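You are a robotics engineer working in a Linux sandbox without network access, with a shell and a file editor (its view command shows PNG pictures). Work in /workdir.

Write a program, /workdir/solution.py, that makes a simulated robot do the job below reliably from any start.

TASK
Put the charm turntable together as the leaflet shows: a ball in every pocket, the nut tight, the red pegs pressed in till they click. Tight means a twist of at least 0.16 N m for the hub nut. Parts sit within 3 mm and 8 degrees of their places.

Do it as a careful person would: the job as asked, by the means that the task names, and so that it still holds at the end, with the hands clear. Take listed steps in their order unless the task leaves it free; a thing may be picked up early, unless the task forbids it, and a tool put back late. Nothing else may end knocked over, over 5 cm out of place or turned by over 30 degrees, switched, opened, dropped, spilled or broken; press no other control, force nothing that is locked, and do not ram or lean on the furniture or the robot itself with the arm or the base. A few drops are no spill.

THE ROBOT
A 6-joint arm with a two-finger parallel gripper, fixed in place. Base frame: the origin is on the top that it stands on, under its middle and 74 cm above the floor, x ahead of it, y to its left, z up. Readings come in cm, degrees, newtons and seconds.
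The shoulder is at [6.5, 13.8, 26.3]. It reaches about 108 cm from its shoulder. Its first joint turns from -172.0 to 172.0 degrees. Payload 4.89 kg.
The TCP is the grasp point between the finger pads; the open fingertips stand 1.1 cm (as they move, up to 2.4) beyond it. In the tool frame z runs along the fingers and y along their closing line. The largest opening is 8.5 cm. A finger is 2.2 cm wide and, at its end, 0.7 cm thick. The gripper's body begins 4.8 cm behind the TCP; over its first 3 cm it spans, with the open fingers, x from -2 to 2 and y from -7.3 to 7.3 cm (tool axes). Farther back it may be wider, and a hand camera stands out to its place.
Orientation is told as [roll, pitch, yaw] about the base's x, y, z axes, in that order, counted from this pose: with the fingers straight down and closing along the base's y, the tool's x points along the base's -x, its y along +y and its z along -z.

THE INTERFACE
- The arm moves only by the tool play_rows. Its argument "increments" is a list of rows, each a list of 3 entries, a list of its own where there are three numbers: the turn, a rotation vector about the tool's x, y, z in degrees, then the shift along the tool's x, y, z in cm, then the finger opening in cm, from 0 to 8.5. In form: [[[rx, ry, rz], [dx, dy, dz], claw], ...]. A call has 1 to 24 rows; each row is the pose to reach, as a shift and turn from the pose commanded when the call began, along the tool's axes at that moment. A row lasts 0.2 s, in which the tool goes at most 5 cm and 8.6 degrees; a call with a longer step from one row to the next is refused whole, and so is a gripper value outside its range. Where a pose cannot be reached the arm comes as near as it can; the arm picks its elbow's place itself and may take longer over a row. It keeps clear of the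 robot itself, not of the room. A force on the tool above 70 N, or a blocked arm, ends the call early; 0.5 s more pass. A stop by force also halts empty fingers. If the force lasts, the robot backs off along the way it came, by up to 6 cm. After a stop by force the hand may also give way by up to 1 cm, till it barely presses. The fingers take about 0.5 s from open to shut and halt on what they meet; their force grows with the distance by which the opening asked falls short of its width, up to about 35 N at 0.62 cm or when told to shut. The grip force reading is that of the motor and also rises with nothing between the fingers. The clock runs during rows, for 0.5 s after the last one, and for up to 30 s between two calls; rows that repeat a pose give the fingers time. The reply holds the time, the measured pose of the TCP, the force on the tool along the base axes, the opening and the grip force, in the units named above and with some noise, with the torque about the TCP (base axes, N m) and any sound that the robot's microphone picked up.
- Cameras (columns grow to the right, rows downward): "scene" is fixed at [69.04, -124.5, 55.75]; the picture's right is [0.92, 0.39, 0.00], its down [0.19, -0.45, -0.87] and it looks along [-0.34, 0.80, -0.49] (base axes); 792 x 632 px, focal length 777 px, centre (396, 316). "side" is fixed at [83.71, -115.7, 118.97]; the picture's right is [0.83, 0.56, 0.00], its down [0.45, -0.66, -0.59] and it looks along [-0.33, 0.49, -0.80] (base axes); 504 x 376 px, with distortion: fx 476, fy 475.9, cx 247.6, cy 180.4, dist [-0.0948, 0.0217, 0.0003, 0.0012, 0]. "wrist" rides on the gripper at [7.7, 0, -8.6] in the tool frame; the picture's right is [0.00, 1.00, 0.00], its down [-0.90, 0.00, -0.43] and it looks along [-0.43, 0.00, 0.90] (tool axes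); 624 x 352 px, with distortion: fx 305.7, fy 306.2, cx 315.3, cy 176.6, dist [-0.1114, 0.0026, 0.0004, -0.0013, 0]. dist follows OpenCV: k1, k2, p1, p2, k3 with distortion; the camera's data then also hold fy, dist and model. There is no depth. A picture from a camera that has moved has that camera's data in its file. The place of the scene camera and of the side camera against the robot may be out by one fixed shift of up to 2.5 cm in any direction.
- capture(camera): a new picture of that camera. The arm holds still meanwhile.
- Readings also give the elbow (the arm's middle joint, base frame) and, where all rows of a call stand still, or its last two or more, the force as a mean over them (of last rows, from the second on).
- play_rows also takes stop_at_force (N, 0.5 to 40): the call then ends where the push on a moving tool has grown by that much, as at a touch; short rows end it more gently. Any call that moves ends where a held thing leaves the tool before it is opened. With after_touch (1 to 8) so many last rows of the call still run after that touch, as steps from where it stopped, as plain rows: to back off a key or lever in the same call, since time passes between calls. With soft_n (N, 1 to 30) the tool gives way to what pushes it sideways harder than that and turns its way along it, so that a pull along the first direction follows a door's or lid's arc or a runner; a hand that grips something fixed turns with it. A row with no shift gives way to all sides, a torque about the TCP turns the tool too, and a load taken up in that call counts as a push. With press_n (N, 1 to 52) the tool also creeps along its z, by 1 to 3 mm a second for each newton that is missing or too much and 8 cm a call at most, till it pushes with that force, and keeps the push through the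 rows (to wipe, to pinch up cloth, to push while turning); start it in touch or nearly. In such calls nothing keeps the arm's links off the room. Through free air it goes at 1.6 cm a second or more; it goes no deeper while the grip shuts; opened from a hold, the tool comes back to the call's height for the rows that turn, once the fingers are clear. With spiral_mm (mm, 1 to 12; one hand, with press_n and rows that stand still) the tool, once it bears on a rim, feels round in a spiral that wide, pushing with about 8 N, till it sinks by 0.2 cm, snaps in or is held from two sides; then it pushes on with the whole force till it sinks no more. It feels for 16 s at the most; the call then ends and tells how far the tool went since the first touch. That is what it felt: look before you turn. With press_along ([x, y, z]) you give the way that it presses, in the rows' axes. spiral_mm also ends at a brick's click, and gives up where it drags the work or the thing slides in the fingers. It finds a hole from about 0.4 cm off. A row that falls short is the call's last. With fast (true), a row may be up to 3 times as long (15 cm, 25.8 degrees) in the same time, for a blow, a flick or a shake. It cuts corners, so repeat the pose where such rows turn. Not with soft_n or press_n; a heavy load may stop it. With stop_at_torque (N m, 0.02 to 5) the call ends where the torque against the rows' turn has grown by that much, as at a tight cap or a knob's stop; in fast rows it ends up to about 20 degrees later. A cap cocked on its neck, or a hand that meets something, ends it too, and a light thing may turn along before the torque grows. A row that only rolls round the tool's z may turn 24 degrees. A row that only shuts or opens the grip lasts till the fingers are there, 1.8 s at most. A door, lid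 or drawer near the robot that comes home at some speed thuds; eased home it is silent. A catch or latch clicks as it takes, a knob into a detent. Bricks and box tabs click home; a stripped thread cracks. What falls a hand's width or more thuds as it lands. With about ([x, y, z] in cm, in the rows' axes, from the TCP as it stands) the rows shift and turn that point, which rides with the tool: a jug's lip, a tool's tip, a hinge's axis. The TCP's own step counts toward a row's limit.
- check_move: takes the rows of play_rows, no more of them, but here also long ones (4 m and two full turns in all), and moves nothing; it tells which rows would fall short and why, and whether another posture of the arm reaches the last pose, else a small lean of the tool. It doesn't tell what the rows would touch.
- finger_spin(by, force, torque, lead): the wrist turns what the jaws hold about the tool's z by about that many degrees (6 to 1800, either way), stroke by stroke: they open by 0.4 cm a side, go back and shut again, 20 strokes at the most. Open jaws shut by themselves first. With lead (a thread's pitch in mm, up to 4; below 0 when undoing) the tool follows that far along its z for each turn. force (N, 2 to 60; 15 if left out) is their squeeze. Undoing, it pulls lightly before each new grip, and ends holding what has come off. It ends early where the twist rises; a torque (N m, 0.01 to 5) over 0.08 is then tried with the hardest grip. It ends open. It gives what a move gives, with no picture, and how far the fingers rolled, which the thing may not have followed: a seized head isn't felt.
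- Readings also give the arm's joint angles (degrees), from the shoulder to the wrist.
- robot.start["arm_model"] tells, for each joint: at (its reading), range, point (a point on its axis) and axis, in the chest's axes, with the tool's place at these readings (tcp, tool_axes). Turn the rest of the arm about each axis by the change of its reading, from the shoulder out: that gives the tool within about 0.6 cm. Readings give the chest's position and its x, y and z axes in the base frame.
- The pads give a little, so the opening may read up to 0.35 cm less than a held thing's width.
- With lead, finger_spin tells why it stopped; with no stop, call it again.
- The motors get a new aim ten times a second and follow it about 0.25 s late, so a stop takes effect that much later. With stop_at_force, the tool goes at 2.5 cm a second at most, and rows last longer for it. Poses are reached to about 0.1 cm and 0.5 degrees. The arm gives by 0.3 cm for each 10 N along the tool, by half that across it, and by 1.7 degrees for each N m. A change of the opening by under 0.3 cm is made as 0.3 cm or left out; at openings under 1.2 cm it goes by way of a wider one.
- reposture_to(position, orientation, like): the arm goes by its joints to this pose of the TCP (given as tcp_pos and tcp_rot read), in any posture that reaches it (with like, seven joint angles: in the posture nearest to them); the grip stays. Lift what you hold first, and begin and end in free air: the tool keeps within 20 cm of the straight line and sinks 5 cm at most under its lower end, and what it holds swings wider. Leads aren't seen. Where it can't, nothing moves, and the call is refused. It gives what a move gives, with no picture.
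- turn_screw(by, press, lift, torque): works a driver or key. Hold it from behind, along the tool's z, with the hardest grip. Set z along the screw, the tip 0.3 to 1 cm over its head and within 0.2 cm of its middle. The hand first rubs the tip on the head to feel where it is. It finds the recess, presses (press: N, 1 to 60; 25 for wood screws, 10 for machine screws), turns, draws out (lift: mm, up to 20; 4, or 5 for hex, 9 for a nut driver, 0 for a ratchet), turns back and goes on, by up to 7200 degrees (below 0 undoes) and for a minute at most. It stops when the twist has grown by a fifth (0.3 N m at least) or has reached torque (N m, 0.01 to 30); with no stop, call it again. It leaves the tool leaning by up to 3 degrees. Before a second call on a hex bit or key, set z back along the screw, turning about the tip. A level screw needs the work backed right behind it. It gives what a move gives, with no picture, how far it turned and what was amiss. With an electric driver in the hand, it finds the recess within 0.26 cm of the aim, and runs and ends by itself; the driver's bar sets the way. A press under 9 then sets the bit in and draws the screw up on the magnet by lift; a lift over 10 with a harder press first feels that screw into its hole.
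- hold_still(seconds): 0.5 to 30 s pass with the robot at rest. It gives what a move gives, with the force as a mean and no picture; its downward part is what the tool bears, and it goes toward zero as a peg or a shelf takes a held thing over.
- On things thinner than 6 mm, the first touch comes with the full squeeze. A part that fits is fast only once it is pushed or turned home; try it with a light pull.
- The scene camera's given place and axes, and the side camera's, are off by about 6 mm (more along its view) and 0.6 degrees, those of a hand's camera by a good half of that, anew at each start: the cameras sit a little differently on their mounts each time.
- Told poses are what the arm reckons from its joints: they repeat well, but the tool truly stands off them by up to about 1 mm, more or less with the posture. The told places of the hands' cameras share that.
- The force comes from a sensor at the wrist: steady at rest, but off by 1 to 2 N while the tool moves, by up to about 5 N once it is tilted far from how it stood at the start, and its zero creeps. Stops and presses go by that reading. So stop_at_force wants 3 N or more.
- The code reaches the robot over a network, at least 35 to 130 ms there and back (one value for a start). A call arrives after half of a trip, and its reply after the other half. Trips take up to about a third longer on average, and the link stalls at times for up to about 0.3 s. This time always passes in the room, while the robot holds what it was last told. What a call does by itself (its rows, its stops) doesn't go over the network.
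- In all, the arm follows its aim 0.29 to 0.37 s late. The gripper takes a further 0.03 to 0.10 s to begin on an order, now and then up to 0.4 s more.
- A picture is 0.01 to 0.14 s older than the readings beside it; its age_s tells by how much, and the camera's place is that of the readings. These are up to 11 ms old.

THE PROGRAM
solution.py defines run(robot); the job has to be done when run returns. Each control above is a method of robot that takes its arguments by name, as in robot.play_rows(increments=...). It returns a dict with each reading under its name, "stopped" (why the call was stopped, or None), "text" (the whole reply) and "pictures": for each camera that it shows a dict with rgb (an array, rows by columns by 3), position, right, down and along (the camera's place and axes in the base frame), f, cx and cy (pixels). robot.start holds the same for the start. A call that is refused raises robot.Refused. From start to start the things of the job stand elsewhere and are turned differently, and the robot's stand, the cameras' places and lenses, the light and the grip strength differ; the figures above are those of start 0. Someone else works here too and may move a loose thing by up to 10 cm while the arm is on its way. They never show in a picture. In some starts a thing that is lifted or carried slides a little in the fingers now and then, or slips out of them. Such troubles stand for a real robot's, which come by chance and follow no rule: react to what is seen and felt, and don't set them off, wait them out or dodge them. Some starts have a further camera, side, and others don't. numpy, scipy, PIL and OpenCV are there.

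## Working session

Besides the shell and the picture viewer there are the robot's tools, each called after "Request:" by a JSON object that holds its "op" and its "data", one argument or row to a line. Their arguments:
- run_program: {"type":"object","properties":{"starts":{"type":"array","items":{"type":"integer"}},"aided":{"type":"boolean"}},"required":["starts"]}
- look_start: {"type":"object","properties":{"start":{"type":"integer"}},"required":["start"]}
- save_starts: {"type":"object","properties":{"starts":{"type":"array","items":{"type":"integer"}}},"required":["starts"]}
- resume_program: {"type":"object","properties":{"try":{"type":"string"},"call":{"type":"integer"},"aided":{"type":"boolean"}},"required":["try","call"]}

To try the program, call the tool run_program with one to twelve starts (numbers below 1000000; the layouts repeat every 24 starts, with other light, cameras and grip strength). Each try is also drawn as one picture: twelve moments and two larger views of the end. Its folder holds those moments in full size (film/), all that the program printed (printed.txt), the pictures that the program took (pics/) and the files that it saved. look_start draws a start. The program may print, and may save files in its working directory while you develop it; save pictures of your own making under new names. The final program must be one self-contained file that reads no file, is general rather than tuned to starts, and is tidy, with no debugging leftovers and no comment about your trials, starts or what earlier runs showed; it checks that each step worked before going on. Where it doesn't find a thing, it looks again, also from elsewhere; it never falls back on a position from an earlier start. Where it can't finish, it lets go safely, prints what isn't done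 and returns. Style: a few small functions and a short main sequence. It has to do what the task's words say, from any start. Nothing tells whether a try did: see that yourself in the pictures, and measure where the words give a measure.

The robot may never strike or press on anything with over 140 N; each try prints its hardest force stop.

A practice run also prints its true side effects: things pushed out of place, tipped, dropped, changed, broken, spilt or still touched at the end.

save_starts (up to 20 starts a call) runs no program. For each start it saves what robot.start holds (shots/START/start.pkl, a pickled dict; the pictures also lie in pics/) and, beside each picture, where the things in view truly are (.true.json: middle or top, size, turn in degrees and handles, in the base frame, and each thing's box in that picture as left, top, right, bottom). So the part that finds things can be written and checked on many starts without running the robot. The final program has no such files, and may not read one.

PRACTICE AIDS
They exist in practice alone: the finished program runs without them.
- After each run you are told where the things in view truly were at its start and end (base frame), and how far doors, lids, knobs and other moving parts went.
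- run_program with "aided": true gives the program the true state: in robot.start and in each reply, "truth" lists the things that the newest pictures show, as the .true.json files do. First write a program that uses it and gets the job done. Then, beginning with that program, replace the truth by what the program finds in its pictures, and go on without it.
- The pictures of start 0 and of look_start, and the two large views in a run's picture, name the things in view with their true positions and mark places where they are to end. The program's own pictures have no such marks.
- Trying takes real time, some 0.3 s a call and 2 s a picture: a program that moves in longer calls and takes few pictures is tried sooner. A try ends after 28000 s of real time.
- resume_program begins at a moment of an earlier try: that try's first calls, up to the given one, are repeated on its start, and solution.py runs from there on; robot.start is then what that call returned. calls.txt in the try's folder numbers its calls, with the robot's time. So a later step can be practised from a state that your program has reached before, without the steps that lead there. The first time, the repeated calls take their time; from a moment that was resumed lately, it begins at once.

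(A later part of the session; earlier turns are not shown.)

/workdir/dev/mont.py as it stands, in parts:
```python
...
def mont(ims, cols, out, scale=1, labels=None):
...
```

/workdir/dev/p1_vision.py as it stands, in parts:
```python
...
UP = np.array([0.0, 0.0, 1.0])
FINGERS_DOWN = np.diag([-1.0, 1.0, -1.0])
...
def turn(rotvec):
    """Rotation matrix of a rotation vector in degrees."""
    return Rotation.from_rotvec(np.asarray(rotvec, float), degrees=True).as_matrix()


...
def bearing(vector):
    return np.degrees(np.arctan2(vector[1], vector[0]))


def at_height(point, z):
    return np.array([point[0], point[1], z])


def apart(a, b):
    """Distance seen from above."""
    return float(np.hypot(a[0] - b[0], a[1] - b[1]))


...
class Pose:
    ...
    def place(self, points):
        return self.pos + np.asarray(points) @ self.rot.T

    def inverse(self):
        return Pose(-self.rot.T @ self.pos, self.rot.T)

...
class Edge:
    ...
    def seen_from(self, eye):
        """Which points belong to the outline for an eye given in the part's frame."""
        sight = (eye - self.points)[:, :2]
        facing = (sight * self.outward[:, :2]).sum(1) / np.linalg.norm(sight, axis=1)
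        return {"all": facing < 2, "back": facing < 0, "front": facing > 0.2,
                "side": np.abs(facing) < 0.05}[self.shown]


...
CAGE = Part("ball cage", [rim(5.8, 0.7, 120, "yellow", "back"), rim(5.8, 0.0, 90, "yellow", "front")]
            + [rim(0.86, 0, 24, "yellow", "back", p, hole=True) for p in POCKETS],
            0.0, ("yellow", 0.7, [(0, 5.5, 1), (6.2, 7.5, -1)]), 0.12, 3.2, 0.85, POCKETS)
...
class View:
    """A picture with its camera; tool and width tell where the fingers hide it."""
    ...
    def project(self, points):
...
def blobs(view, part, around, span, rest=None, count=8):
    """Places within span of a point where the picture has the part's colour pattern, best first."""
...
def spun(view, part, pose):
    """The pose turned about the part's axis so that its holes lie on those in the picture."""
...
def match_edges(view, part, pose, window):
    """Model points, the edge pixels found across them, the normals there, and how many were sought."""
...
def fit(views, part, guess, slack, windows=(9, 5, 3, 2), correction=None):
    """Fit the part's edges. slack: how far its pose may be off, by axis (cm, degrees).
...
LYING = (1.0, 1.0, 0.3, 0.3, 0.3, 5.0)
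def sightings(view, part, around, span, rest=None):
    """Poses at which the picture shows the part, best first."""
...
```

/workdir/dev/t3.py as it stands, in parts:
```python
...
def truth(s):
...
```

```bash
cd /workdir; cat dev/base0.py; cat dev/t3.py; cat dev/mont.py; cat solution.py | head -50
```

```text
import pickle, time
import numpy as np
from scipy.spatial.transform import Rotation as Rot
R0 = np.diag([-1.0, 1.0, -1.0])
def rot_of(rpy): return Rot.from_euler('xyz', rpy, degrees=True).as_matrix() @ R0
class Arm:
    def __init__(s, robot):
        s.robot = robot; s.last = robot.start; s.grip = min(8.5, max(0, robot.start['width'])); s.log=[]
        s.p = np.array(s.last['tcp_pos']); s.R = rot_of(s.last['tcp_rot'])
    def sync(s):
        s.p = np.array(s.last['tcp_pos']); s.R = rot_of(s.last['tcp_rot'])
    def show(s, tag):
        r=s.last
        print(tag, 't',r['time'], 'p',r['tcp_pos'], r['tcp_rot'], 'F', r['contact_force'], 'T', r['wrist_torque'], 'w', r['width'], r['grip_force'], 'STOP' if r['stopped'] else '')
        extra=[l for l in r['text'].split('\n') if l.split(':')[0] not in ('time','tcp_pos','tcp_rot','contact_force','wrist_torque','width','grip_force','joint angles','elbow','chest position','chest axes') and not l.startswith('joints allow')]
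        if extra: print('    >>', [e[:150] for e in extra])
    def move(s, p=None, yaw=None, grip=None, step=4.5, rpy=None, hold=0, tag='', **kw):
        p = s.p if p is None else np.array(p, float)
        R = rot_of(rpy) if rpy is not None else (s.R if yaw is None else rot_of([0, 0, yaw]))
        if grip is not None: s.grip = grip
        while True:
            d = s.R.T @ (p - s.p); w = Rot.from_matrix(s.R.T @ R).as_rotvec(degrees=True)
            n = max(1, int(np.ceil(max(np.linalg.norm(d) / step, np.linalg.norm(w) / 8))))
            m = min(n, 24 - hold)
            rows = [[(w * k / n).tolist(), (d * k / n).tolist(), s.grip] for k in range(1, m + 1)]
            rows += [rows[-1]] * hold
            s.last = s.robot.play_rows(increments=rows, **kw)
            s.p = s.p + s.R @ d * m / n; s.R = s.R @ Rot.from_rotvec(w * m / n, degrees=True).as_matrix()
            if s.last['stopped'] or kw.get('press_n'): s.sync(); break
            if m == n: break
        s.show(f'move {tag} {np.round(p,2)}')
        return s.last
    def shot(s, tag, cam='wrist'):
        r = s.robot.capture(camera=cam)
        s.log.append((tag, {**s.last, **r}))
        p=r['pictures'][cam]
        pass
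        return r
    def save(s):
        pickle.dump(s.log, open('log.pkl', 'wb'))
def truth(r, name):
    t = r['truth']
    if isinstance(t, dict): t = t.get('things', t)
    return [np.array(x['centre']) for x in t if x['name'] == name]
import sys; sys.path.insert(0,'dev')
from p1_vision import *; import pickle, json, glob, time
NAMES={'turntable foot':FOOT,'race ring':RING,'ball cage':CAGE,'steel ball':BALL,'turntable platter':PLATTER,'brass washer':WASHER,'hub nut':NUT,'charm peg':PEG}
def truth(s):
    th={}
    for f in glob.glob(f'shots/{s}/pics/*.true.json'):
        for t in json.load(open(f))['things']: th.setdefault(t['name'],set()).add((*t['centre'],t['yaw']))
    P=sorted(th['charm peg']); 
    if len(P)==2:
        w=np.array(list(th['brass washer'])[0]); a,b=sorted(map(np.array,P),key=lambda p:apart(p,w))
        th['charm peg']|={tuple(2*a-b),tuple(3*a-2*b)}
    return {k:[np.array(p) for p in v] for k,v in th.items()}
if __name__=='__main__':
  for s in range(40):
    d=pickle.load(open(f'shots/{s}/start.pkl','rb')); T=truth(s); f=T['turntable foot'][0]; o=''
    for cam in ('scene','side'):
        v=View(d['pictures'][cam])
        B=blobs(v,FOOT,np.zeros(3),95)
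        o+=f' {cam}: '+' '.join(f'{sc:.2f}/{apart(p,f):.1f}' for sc,p in B[:3])
    print(s,o,end=' |' if s%2==0 else '\n')
import sys, cv2, numpy as np
def mont(ims, cols, out, scale=1, labels=None):
    ims=[cv2.resize(i,None,fx=scale,fy=scale,interpolation=cv2.INTER_CUBIC) for i in ims]
    H=max(i.shape[0] for i in ims); W=max(i.shape[1] for i in ims)
    rows=-(-len(ims)//cols)
    m=np.zeros((H*rows,W*cols,3),np.uint8)
    for k,i in enumerate(ims):
        i=np.ascontiguousarray(i[:,:,::-1])
        if labels: cv2.putText(i,str(labels[k]),(3,14),0,0.5,(0,255,0),1)
        m[(k//cols)*H:(k//cols)*H+i.shape[0],(k%cols)*W:(k%cols)*W+i.shape[1]]=i
    cv2.imwrite(out,m)
import pickle, time
import numpy as np
from scipy.spatial.transform import Rotation as Rot
R0 = np.diag([-1.0, 1.0, -1.0])
def rot_of(rpy): return Rot.from_euler('xyz', rpy, degrees=True).as_matrix() @ R0
class Arm:
    def __init__(s, robot):
        s.robot = robot; s.last = robot.start; s.grip = min(8.5, max(0, robot.start['width'])); s.log=[]
        s.p = np.array(s.last['tcp_pos']); s.R = rot_of(s.last['tcp_rot'])
    def sync(s):
        s.p = np.array(s.last['tcp_pos']); s.R = rot_of(s.last['tcp_rot'])
    def show(s, tag):
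        r=s.last
        print(tag, 't',r['time'], 'p',r['tcp_pos'], r['tcp_rot'], 'F', r['contact_force'], 'T', r['wrist_torque'], 'w', r['width'], r['grip_force'], 'STOP' if r['stopped'] else '')
        extra=[l for l in r['text'].split('\n') if l.split(':')[0] not in ('time','tcp_pos','tcp_rot','contact_force','wrist_torque','width','grip_force','joint angles','elbow','chest position','chest axes') and not l.startswith('joints allow')]
        if extra: print('    >>', [e[:150] for e in extra])
    def move(s, p=None, yaw=None, grip=None, step=4.5, rpy=None, hold=0, tag='', **kw):
        p = s.p if p is None else np.array(p, float)
        R = rot_of(rpy) if rpy is not None else (s.R if yaw is None else rot_of([0, 0, yaw]))
        if grip is not None: s.grip = grip
        while True:
            d = s.R.T @ (p - s.p); w = Rot.from_matrix(s.R.T @ R).as_rotvec(degrees=True)
            n = max(1, int(np.ceil(max(np.linalg.norm(d) / step, np.linalg.norm(w) / 8))))
            m = min(n, 24 - hold)
            rows = [[(w * k / n).tolist(), (d * k / n).tolist(), s.grip] for k in range(1, m + 1)]
            rows += [rows[-1]] * hold
            s.last = s.robot.play_rows(increments=rows, **kw)
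            s.p = s.p + s.R @ d * m / n; s.R = s.R @ Rot.from_rotvec(w * m / n, degrees=True).as_matrix()
            if s.last['stopped'] or kw.get('press_n'): s.sync(); break
            if m == n: break
        s.show(f'move {tag} {np.round(p,2)}')
        return s.last
    def shot(s, tag, cam='wrist'):
        r = s.robot.capture(camera=cam)
        s.log.append((tag, {**s.last, **r}))
        p=r['pictures'][cam]
        pass
        return r
    def save(s):
        pickle.dump(s.log, open('log.pkl', 'wb'))
def truth(r, name):
    t = r['truth']
    if isinstance(t, dict): t = t.get('things', t)
    return [np.array(x['centre']) for x in t if x['name'] == name]
def run(robot):
    a=Arm(robot)
    def chk(p,dyaw,lean):
        p=np.array(p,float); rho=np.hypot(p[0]-6,p[1]); j1=np.degrees(np.arctan2(p[1],p[0]-6)-np.arcsin(13.4/rho))
        ax=np.array([np.sin(np.radians(j1)),-np.cos(np.radians(j1)),0])
        R=Rot.from_rotvec(ax*lean,degrees=True).as_matrix()@rot_of([0,0,j1+dyaw])
```

View /workdir/start0/pics/000_scene.png

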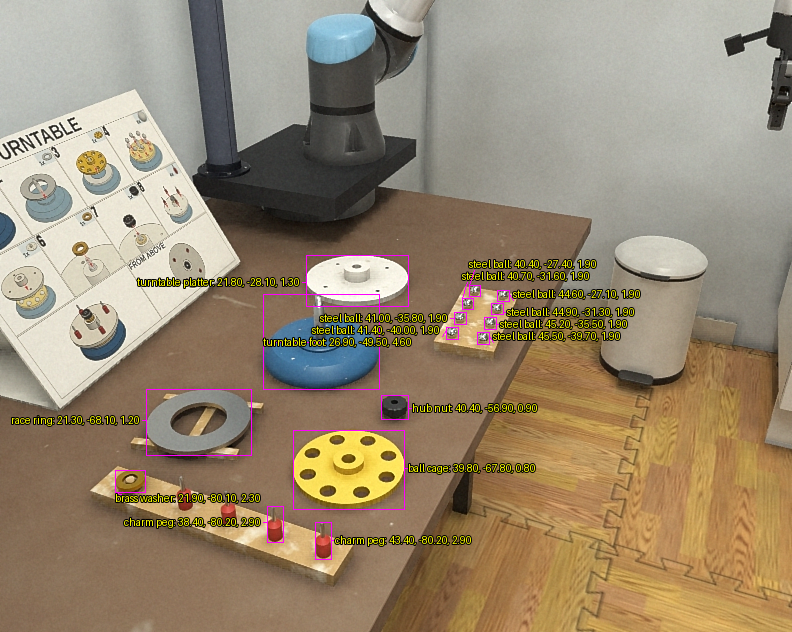

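```bash
cd /workdir; python3 - <<'E'
import pickle,sys
sys.path.insert(0,'dev')
from mont import mont
for r in ['004_start0','006_start3','007_start3','008_start3','011_start3']:
    L=pickle.load(open(f'runs/{r}/log.pkl','rb'))
    print(r,[(t,list(d['pictures']),d['tcp_pos'],d['tcp_rot'][2],d['width']) for t,d in L])
L=pickle.load(open('runs/006_start3/log.pkl','rb'))
mont([list(d['pictures'].values())[0]['rgb'] for t,d in L],3,'/tmp/m.png',0.8,[t for t,d in L])
E
```

```text
004_start0 [('top', ['wrist'], [26.89, -49.59, 30.0], 0.0, 8.5), ('top2', ['wrist'], [26.89, -49.59, 30.0], 0.0, 8.5), ('cage0_16', ['wrist'], [39.76, -67.79, 16.03], 0.0, 8.5), ('cage0_8', ['wrist'], [39.76, -67.82, 8.01], 0.0, 8.5), ('cage-90_8', ['wrist'], [39.77, -67.8, 8.0], -89.9, 8.5), ('cage-179_8', ['wrist'], [39.78, -67.8, 8.04], -178.9, 8.5), ('cage-179_16', ['wrist'], [39.76, -67.78, 16.02], -178.8, 8.5), ('cage-90_16', ['wrist'], [39.78, -67.78, 16.05], -89.9, 8.5), ('cage0_16', ['wrist'], [39.8, -67.78, 16.02], 0.2, 8.5), ('cage60_8', ['wrist'], [39.75, -67.82, 8.02], 60.2, 8.5), ('cage0_8', ['wrist'], [39.75, -67.8, 8.0], 0.0, 8.5), ('race ring_12', ['wrist'], [21.25, -68.11, 12.05], -59.8, 8.5), ('race ring_5', ['wrist'], [21.24, -68.12, 5.02], -59.8, 8.5), ('brass washer_12', ['wrist'], [21.89, -80.12, 12.05], -59.7, 8.5), ('brass washer_6', ['wrist'], [21.86, -80.08, 6.03], -59.8, 8.5), ('charm peg_12', ['wrist'], [43.4, -80.26, 12.06], -59.8, 8.5), ('charm peg_8', ['wrist'], [43.36, -80.18, 8.02], -59.8, 8.5), ('hub nut_12', ['wrist'], [40.36, -56.88, 12.04], -59.8, 8.5), ('hub nut_5', ['wrist'], [40.38, -56.93, 5.03], -59.8, 8.5), ('steel ball_12', ['wrist'], [45.49, -39.69, 11.99], -59.8, 8.5), ('steel ball_6', ['wrist'], [45.49, -39.67, 6.06], -59.8, 8.5), ('turntable platter_12',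 ['wrist'], [21.77, -28.12, 12.02], -59.8, 8.5), ('turntable platter_6', ['wrist'], [21.76, -28.09, 6.04], -59.8, 8.5), ('turntable foot_18', ['wrist'], [26.85, -49.48, 18.0], -59.8, 8.5), ('turntable foot_12', ['wrist'], [26.89, -49.46, 11.99], -59.8, 8.5), ('grip6', ['wrist'], [26.86, -49.49, 16.06], -59.8, 6.01), ('grip4', ['wrist'], [26.86, -49.5, 16.05], -59.8, 4.02), ('grip2', ['wrist'], [26.86, -49.49, 16.05], -59.8, 1.99), ('grip1', ['wrist'], [26.86, -49.49, 16.04], -59.8, 1.01), ('grip0', ['wrist'], [26.86, -49.49, 16.04], -59.8, 0.0)]
006_start3 [('cage0_16_0', ['wrist'], [35.4, -64.47, 15.98], 0.0, 8.51), ('cage0_6_0', ['wrist'], [35.4, -64.42, 5.95], 0.0, 8.51), ('cage0_8_6', ['wrist'], [41.43, -59.43, 7.97], 0.0, 8.51), ('cage0_8_-2', ['wrist'], [33.42, -69.46, 7.96], 0.0, 8.51), ('cage-90_6_0', ['wrist'], [35.43, -64.5, 5.99], -89.9, 8.51), ('cage-179_6_0', ['wrist'], [35.42, -64.49, 5.96], -178.9, 8.51), ('cage-179_16_0', ['wrist'], [35.44, -64.5, 16.01], -178.8, 8.51), ('turntable foot_12_-179', ['wrist'], [21.44, -47.08, 11.99], -178.8, 8.51), ('turntable foot_12_-90', ['wrist'], [21.43, -47.07, 11.97], -89.8, 8.51), ('turntable foot_12_0', ['wrist'], [21.45, -47.08, 12.01], -0.2, 8.51), ('turntable foot_18_-179', ['wrist'], [21.4, -47.02, 17.97], -179.0, 8.51), ('turntable foot_18_-90', ['wrist'], [21.41, -47.01, 17.99], -89.9, 8.51), ('turntable foot_18_0', ['wrist'], [21.37, -47.05, 17.95], 0.1, 8.51), ('brass washer_5_-179', ['wrist'], [14.95, -86.48, 4.98], -178.9, 8.51), ('brass washer_5_-90', ['wrist'], [14.96, -86.48, 4.97], -89.8, 8.51), ('brass washer_5_0', ['wrist'], [14.92, -86.47, 4.98], -0.2, 8.51), ('charm peg_7_-179', ['wrist'], [35.28, -79.49, 6.99], -179.0, 8.51), ('charm peg_7_-90', ['wrist'], [35.3, -79.51, 7.02], -90.1, 8.51), ('charm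 peg_7_0', ['wrist'], [35.28, -79.49, 7.0], 0.1, 8.51), ('hub nut_4.5_-179', ['wrist'], [42.39, -51.64, 4.5], -179.1, 8.51), ('hub nut_4.5_-90', ['wrist'], [42.4, -51.65, 4.48], -89.9, 8.51), ('hub nut_4.5_0', ['wrist'], [42.4, -51.66, 4.45], -0.2, 8.51), ('turntable platter_6_-179', ['wrist'], [21.72, -27.03, 6.02], -178.9, 8.51), ('turntable platter_6_-90', ['wrist'], [21.72, -27.03, 5.99], -89.8, 8.51), ('turntable platter_6_0', ['wrist'], [21.73, -27.04, 5.97], 0.2, 8.51), ('race ring_7_-179', ['wrist'], [11.71, -64.58, 7.03], -178.9, 8.51), ('race ring_7_-90', ['wrist'], [11.72, -64.58, 6.99], -89.8, 8.51), ('race ring_7_0', ['wrist'], [11.72, -64.57, 6.95], 0.0, 8.51), ('footside', ['wrist'], [26.46, -47.06, 7.99], -178.9, 8.51)]
007_start3 [('in', ['wrist'], [11.77, -64.6, 3.32], -90.0, 3.61), ('gripped', ['wrist'], [11.8, -64.6, 3.26], -90.0, 5.51), ('lift', ['wrist'], [11.78, -64.59, 4.88], -90.0, 5.51), ('s', ['scene'], [11.78, -64.59, 4.88], -90.0, 5.51), ('s', ['scene'], [11.76, -64.56, 13.41], -90.0, 5.51), ('over', ['wrist'], [21.44, -47.09, 13.4], -90.0, 5.51), ('s', ['scene'], [21.44, -47.09, 13.4], -90.0, 5.51), ('near', ['wrist'], [21.44, -47.11, 6.43], -90.0, 5.51), ('s', ['scene'], [21.44, -47.11, 6.43], -90.0, 5.51), ('down', ['wrist'], [21.43, -47.18, 5.19], -90.0, 5.51), ('s', ['scene'], [21.43, -47.18, 5.19], -90.0, 5.51), ('s', ['scene'], [21.45, -47.15, 5.46], -90.0, 3.69), ('after', ['wrist'], [21.46, -47.04, 13.35], -90.0, 3.65), ('s', ['scene'], [21.46, -47.04, 13.35], -90.0, 3.65)]
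008_start3 [('cage grip', ['wrist'], [35.53, -64.49, 3.18], -90.0, 3.19), ('cage over', ['wrist'], [21.52, -47.15, 13.0], -90.0, 3.19), ('s', ['scene'], [21.52, -47.15, 13.0], -90.0, 3.19), ('cage down', ['wrist'], [21.44, -47.15, 6.21], -90.0, 3.19), ('s', ['scene'], [21.44, -47.15, 6.21], -90.0, 3.19), ('cage after', ['wrist'], [21.46, -47.09, 13.01], -90.0, 4.22), ('s', ['scene'], [21.46, -47.09, 13.01], -90.0, 4.22), ('ball over', ['wrist'], [21.09, -42.71, 8.01], -85.1, 1.6), ('ball over', ['wrist'], [24.86, -49.91, 8.02], -40.1, 1.6), ('balls', ['wrist'], [21.4, -47.05, 13.0], -90.2, 8.51), ('s', ['scene'], [21.4, -47.05, 13.0], -90.2, 8.51), ('plat grip', ['wrist'], [21.84, -27.05, 3.24], -90.2, 3.99), ('plat over', ['wrist'], [21.5, -47.05, 13.03], -90.2, 3.99), ('s', ['scene'], [21.5, -47.05, 13.03], -90.2, 3.99), ('plat down', ['wrist'], [21.44, -47.08, 7.94], -90.2, 3.99), ('s', ['scene'], [21.44, -47.08, 7.94], -90.2, 3.99), ('plat after', ['wrist'], [21.43, -47.03, 14.02], -90.2, 5.24), ('s', ['scene'], [21.43, -47.03, 14.02], -90.2, 5.24), ('washer grip', ['wrist'], [15.06, -86.55, 4.64], -89.7, 2.58), ('washer over', ['wrist'], [21.45, -47.05, 13.03], -89.7, 2.58), ('s', ['scene'], [21.45, -47.05, 13.03], -89.7, 2.58), ('washer down', ['wrist'], [21.42, -47.13, 9.77], -89.7, 2.58), ('s', ['scene'], [21.42, -47.13, 9.77], -89.7, 2.58), ('washer after', ['wrist'], [21.5, -47.03, 14.02], -89.7, 3.99), ('s', ['scene'], [21.5, -47.03, 14.02], -89.7, 3.99), ('nut grip', ['wrist'], [42.53, -51.69, 2.72], -90.2, 3.0), ('nut over', ['wrist'], [21.49, -47.07, 12.96], -90.2, 3.0), ('s', ['scene'], [21.49, -47.07, 12.96], -90.2, 3.0), ('nut down', ['wrist'], [21.51, -47.08, 11.86], -90.2, 3.0), ('s', ['scene'], [21.51, -47.08, 11.86], -90.2, 3.0)]
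011_start3 [('s', ['scene'], [21.4, -47.1, 10.38], -107.0, 4.48), ('plat', ['wrist'], [21.45, -47.15, 12.04], -90.3, 8.47), ('peg', ['wrist'], [35.22, -79.55, 6.98], -90.3, 2.62), ('peg grip', ['wrist'], [35.23, -79.54, 4.34], -90.3, 1.37), ('peg lift', ['wrist'], [35.26, -79.54, 6.98], -90.3, 1.37), ('s', ['scene'], [35.26, -79.54, 6.98], -90.3, 1.37), ('peg over', ['wrist'], [17.36, -43.33, 10.96], -90.3, 1.37), ('s', ['scene'], [17.36, -43.33, 10.96], -90.3, 1.37), ('peg down', ['wrist'], [17.34, -43.31, 8.89], -90.3, 1.37), ('s', ['scene'], [17.34, -43.31, 8.89], -90.3, 1.37), ('s', ['scene'], [17.29, -43.36, 8.78], -90.3, 1.37), ('s', ['scene'], [17.28, -43.4, 8.26], -90.3, 1.37), ('s', ['scene'], [17.33, -43.29, 8.22], -90.3, 1.37)]
```

View /tmp/m.png

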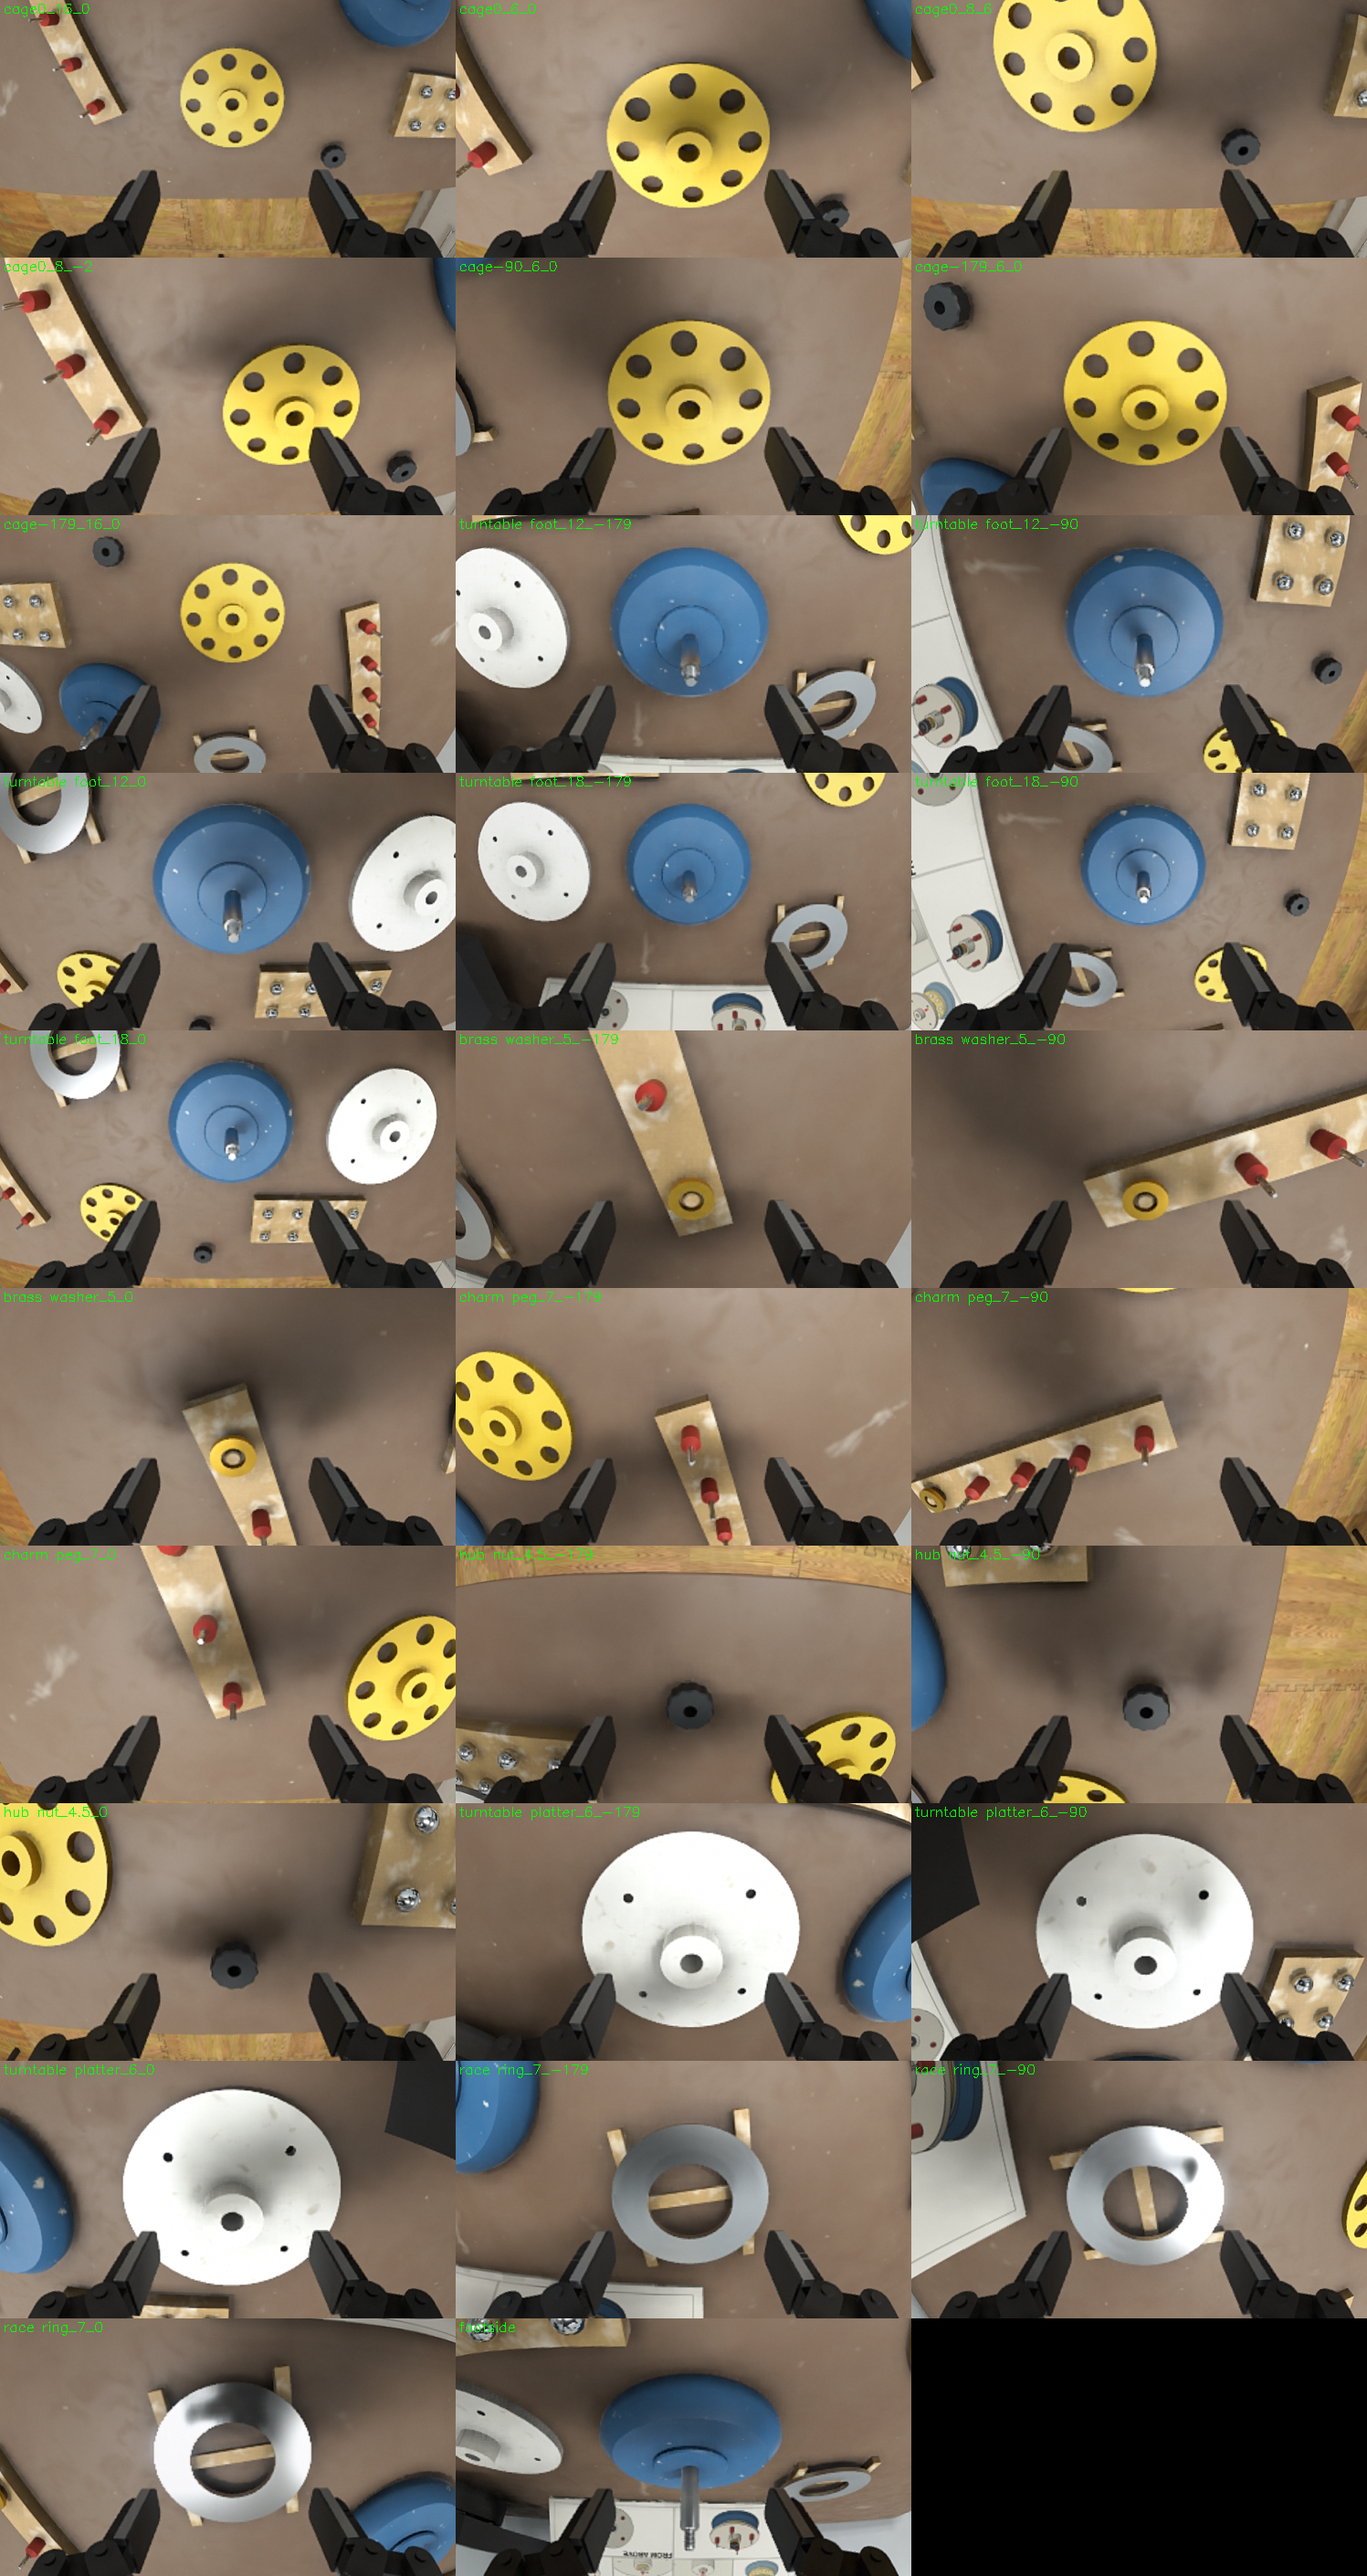

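```bash
cd /workdir; python3 - <<'E'
import pickle,sys
sys.path.insert(0,'dev')
from mont import mont
ims=[pickle.load(open(f'shots/{s}/start.pkl','rb'))['pictures']['scene']['rgb'] for s in range(24)]
mont(ims,6,'/tmp/m.png',0.4,list(range(24)))
E
cat > dev/t4.py <<'E'
import sys; sys.path.insert(0,'dev')
from p1_vision import *; from t3 import truth, NAMES; import pickle, time
def tool_of(d): return Pose(np.array(d['tcp_pos']), Rotation.from_euler('xyz', d['tcp_rot'], degrees=True).as_matrix()@FINGERS_DOWN)
def view_of(d,c=np.zeros(6)): return View(d['pictures']['wrist'],c,tool_of(d),d['width'])
if __name__=='__main__':
  for run,s,n in (('006_start3',3,7),('004_start0',0,11)):
    L=pickle.load(open(f'runs/{run}/log.pkl','rb')); T=truth(s)
    V=[view_of(d) for t,d in L[:n] if t.startswith('cage')]
    t0=time.time()
    g=sightings(V[0],CAGE,T['ball cage'][0][:3],15); print([p.pos for p in g], time.time()-t0)
    c=np.zeros(6)
    p,sh=fit(V,CAGE,Pose(at_height(g[0].pos,0),turn(UP*bearing(g[0].rot[:,0]))),(1,1,0.02,0.1,0.1,5),(14,9,5,3,2),c)
    print(p.pos,p.tilt,sh,c.round(3),T['ball cage'],time.time()-t0)
    for t,d in L:
        v=view_of(d,c); o=''
        for name,part in NAMES.items():
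            if not t.startswith(name): continue
            tp=min(T[name],key=lambda q:apart(q,d['tcp_pos']))
            t0=time.time()
            for sc,pos in blobs(v,part,at_height(tp,0),12)[:4]:
                e=min(T[name],key=lambda q:apart(q,pos))
                o+=f' [{sc:.2f} {apart(pos,e):.2f}'
                if part.edges:
                    pose,sh=fit([v],part,Pose(pos),LYING,(9,5)); pose,sh=fit([v],part,spun(v,part,pose),LYING,(5,3,2))
                    o+=f' -> {sh:.2f} {(pose.pos-at_height(e,part.rest)).round(2)}'
                o+=']'
            print(t,o,f'{time.time()-t0:.2f}s')
E
python3 dev/t4.py
```

```text
[array([ 35.81828283, -64.27127386,   0.12243169])] 0.07178044319152832
[ 3.54495288e+01 -6.44800198e+01  8.91221509e-04] 0.22532775261502117 0.9255813953488372 [-0.264 -0.291 -0.057  0.149  0.097 -0.008] [array([ 35.4, -64.5,   0.8,  95. ])] 0.6250452995300293
turntable foot_12_-179  [0.28 0.57 -> 0.95 [-0.02 -0.03 -0.04]] 0.04s
turntable foot_12_-90  [0.21 0.54 -> 0.99 [ 0.06 -0.07 -0.  ]] 0.04s
turntable foot_12_0  [0.21 0.49 -> 0.98 [ 0.1  -0.    0.01]] 0.04s
turntable foot_18_-179  [0.28 0.50 -> 0.99 [-0.   -0.02 -0.14]] 0.03s
turntable foot_18_-90  [0.21 0.46 -> 0.98 [ 0.04 -0.09 -0.12]] 0.04s
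turntable foot_18_0  [0.21 0.42 -> 1.00 [ 0.12 -0.03 -0.11]] 0.04s
brass washer_5_-179  [0.31 0.15 -> 0.93 [-0.03 -0.04 -0.09]] [0.09 6.56 -> 0.15 [ 6.24  2.08 -0.11]] [0.07 1.80 -> 0.16 [-2.16 -0.46 -0.18]] [0.06 2.09 -> 0.10 [ 1.95  0.89 -0.01]] 0.16s
brass washer_5_-90  [0.33 0.08 -> 0.72 [ 0.07 -0.16 -0.17]] [0.09 11.86 -> 0.12 [10.68  3.85 -0.05]] [0.08 6.72 -> 0.07 [ 6.35  2.01 -0.03]] [0.08 2.02 -> 0.08 [ 0.7   1.47 -0.71]] 0.17s
brass washer_5_0  [0.32 0.03 -> 0.74 [ 0.21 -0.02 -0.18]] [0.13 7.14 -> 0.25 [6.26 2.17 0.64]] [0.08 2.04 -> 0.17 [-2.49 -0.8   0.91]] [0.07 1.89 -> 0.15 [ 2.16  0.46 -0.04]] 0.17s
charm peg_7_-179  [0.31 0.11 -> 0.98 [-1.06 -0.17 -1.35]] [0.31 0.09 -> 0.96 [-0.56 -0.08 -1.1 ]] [0.29 0.37 -> 0.89 [-1.57 -0.27 -1.46]] 0.12s
charm peg_7_-90  [0.30 0.04 -> 0.98 [ 0.03 -0.63 -1.09]] [0.30 0.08 -> 0.95 [-0.24 -0.66 -1.05]] [0.29 0.20 -> 0.69 [-0.36 -0.56 -0.85]] 0.13s
charm peg_7_0  [0.28 0.05 -> 0.93 [ 0.57 -0.02 -1.01]] [0.24 0.10 -> 0.89 [ 0.26 -0.05 -0.81]] 0.08s
hub nut_4.5_-179  [0.91 0.27 -> 0.92 [-0.33  0.04 -0.68]] [0.33 8.61 -> 0.12 [ 0.36 -8.46  0.08]] [0.33 8.53 -> 0.12 [-0.99  8.78  0.04]] 0.13s
hub nut_4.5_-90  [0.93 0.55 -> 0.88 [ 0.08 -0.26 -0.5 ]] [0.45 6.93 -> 0.32 [-4.5  -4.44  0.95]] [0.27 8.31 -> 0.03 [-6.97  6.24  0.09]] [0.27 9.85 -> 0.03 [-9.1   6.3   0.12]] 0.15s
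hub nut_4.5_0  [1.09 0.37 -> 0.92 [ 0.44  0.08 -0.56]] [0.30 10.18 -> 0.11 [-8.6  -5.09  0.1 ]] [0.29 11.40 -> 0.23 [-4.71 11.08 -0.77]] [0.28 8.14 -> 0.17 [-5.16  6.53 -0.32]] 0.17s
turntable platter_6_-179  [1.12 0.24 -> 0.68 [ 0.07 -0.06 -0.1 ]] 0.08s
turntable platter_6_-90  [1.12 0.27 -> 0.69 [ 0.07 -0.01 -0.09]] 0.07s
turntable platter_6_0  [1.06 0.31 -> 0.68 [ 0.05 -0.02 -0.06]] 0.06s
race ring_7_-179  [0.14 0.13 -> 0.99 [ 0.07 -0.04 -0.07]] [0.06 7.89 -> 0.19 [-8.11  3.97 -1.16]] 0.10s
race ring_7_-90  [0.11 0.02 -> 0.98 [0.06 0.01 0.02]] [0.04 8.30 -> 0.12 [-6.44  5.63 -0.9 ]] 0.10s
race ring_7_0  [0.11 0.07 -> 0.99 [ 0.02 -0.02  0.01]] 0.05s
[] 0.05814790725708008Traceback (most recent call last):
  File "/workdir/dev/t4.py", line 12, in <module>
    p,sh=fit(V,CAGE,Pose(at_height(g[0].pos,0),turn(UP*bearing(g[0].rot[:,0]))),(1,1,0.02,0.1,0.1,5),(14,9,5,3,2),c)
                                   ~^^^
IndexError: list index out of range
```

View /tmp/m.png

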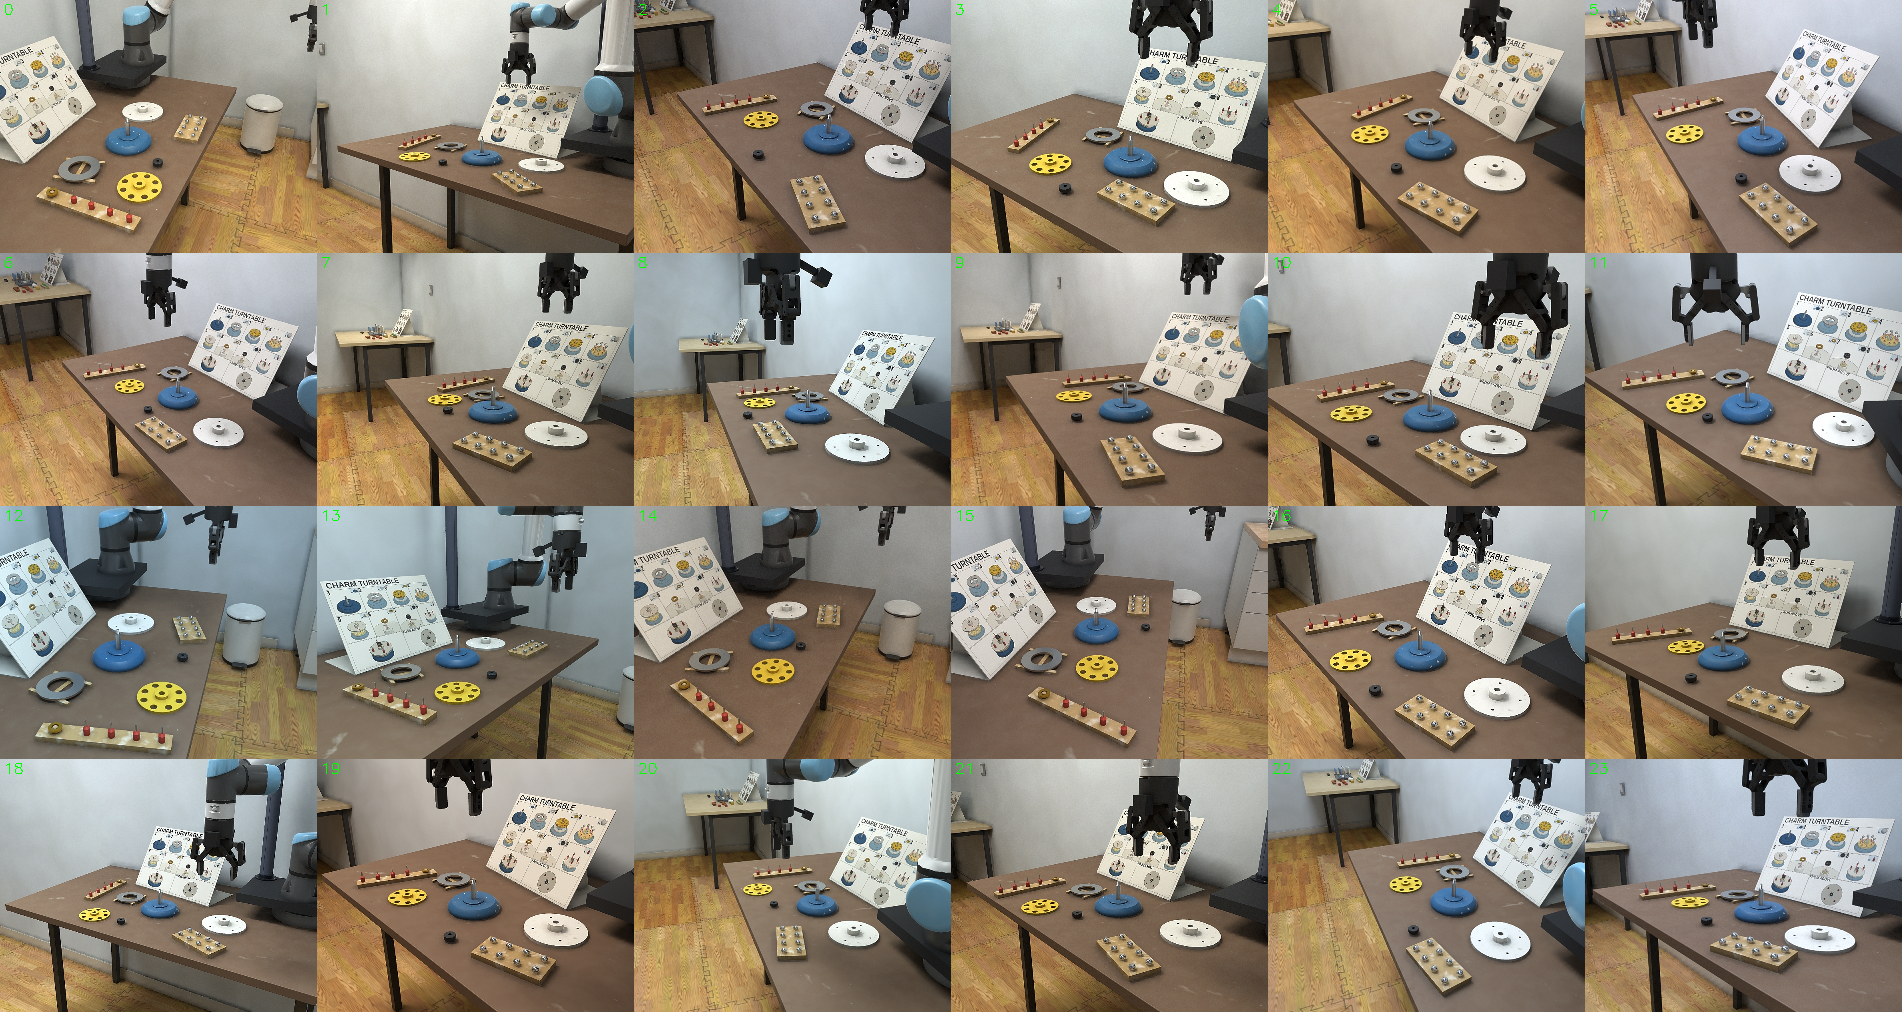

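```bash
cd /workdir; cat > dev/ov.py <<'E'
import sys; sys.path.insert(0,'dev')
from p1_vision import *
def overlay(v,part,pose,size=None,k=6,window=3):
    c=v.project(pose.place(np.mean([e.points.mean(0) for e in part.edges],0) if part.edges else [0,0,0.8]))
    if size is None:
        P=v.project(pose.place(np.vstack([e.points for e in part.edges]))); size=int(np.abs(P-c).max()*1.3+8)
    k=max(1,int(480/(2*size)))
    x0,y0=int(c[0])-size,int(c[1])-size
    im=cv2.copyMakeBorder(v.rgb.astype(np.uint8),400,400,400,400,0)[y0+400:y0+400+2*size,x0+400:x0+400+2*size]
    im=np.ascontiguousarray(cv2.resize(im,None,fx=k,fy=k,interpolation=cv2.INTER_CUBIC))
    f=lambda p:tuple(np.round((p-[x0,y0]+0.5)*k-0.5).astype(int).tolist())
    if part.edges:
        eye=pose.inverse().place(v.camera.pos)
        for e in part.edges:
            for p in v.project(pose.place(e.points[e.seen_from(eye)])): cv2.circle(im,f(p),1,(0,255,0),-1)
        m=match_edges(v,part,pose,window)
        for p in m[1]: cv2.circle(im,f(p),1,(255,0,255),-1)
    else: cv2.circle(im,f(c),2,(0,255,0),-1)
    return im
E
cat > dev/t5.py <<'E'
import sys; sys.path.insert(0,'dev')
from t4 import *; from ov import overlay; from mont import mont
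L=pickle.load(open(f'runs/006_start3/log.pkl','rb')); T=truth(3)
c=np.array([-0.264,-0.291,-0.057,0.149,0.097,-0.008])
ims=[]
for name in ('charm peg','hub nut','brass washer','turntable platter'):
    part=NAMES[name]
    for t,d in L:
        if t.startswith(name):
            tp=min(T[name],key=lambda q:apart(q,d['tcp_pos'])); v=view_of(d,c)
            pose=Pose(at_height(tp,part.rest)+[0.05,-0.02,0]); pose=spun(v,part,pose)
            ims.append(overlay(v,part,pose))
mont(ims,3,'/tmp/m.png')
E
python3 dev/t5.py
```

```text
(no output)
```

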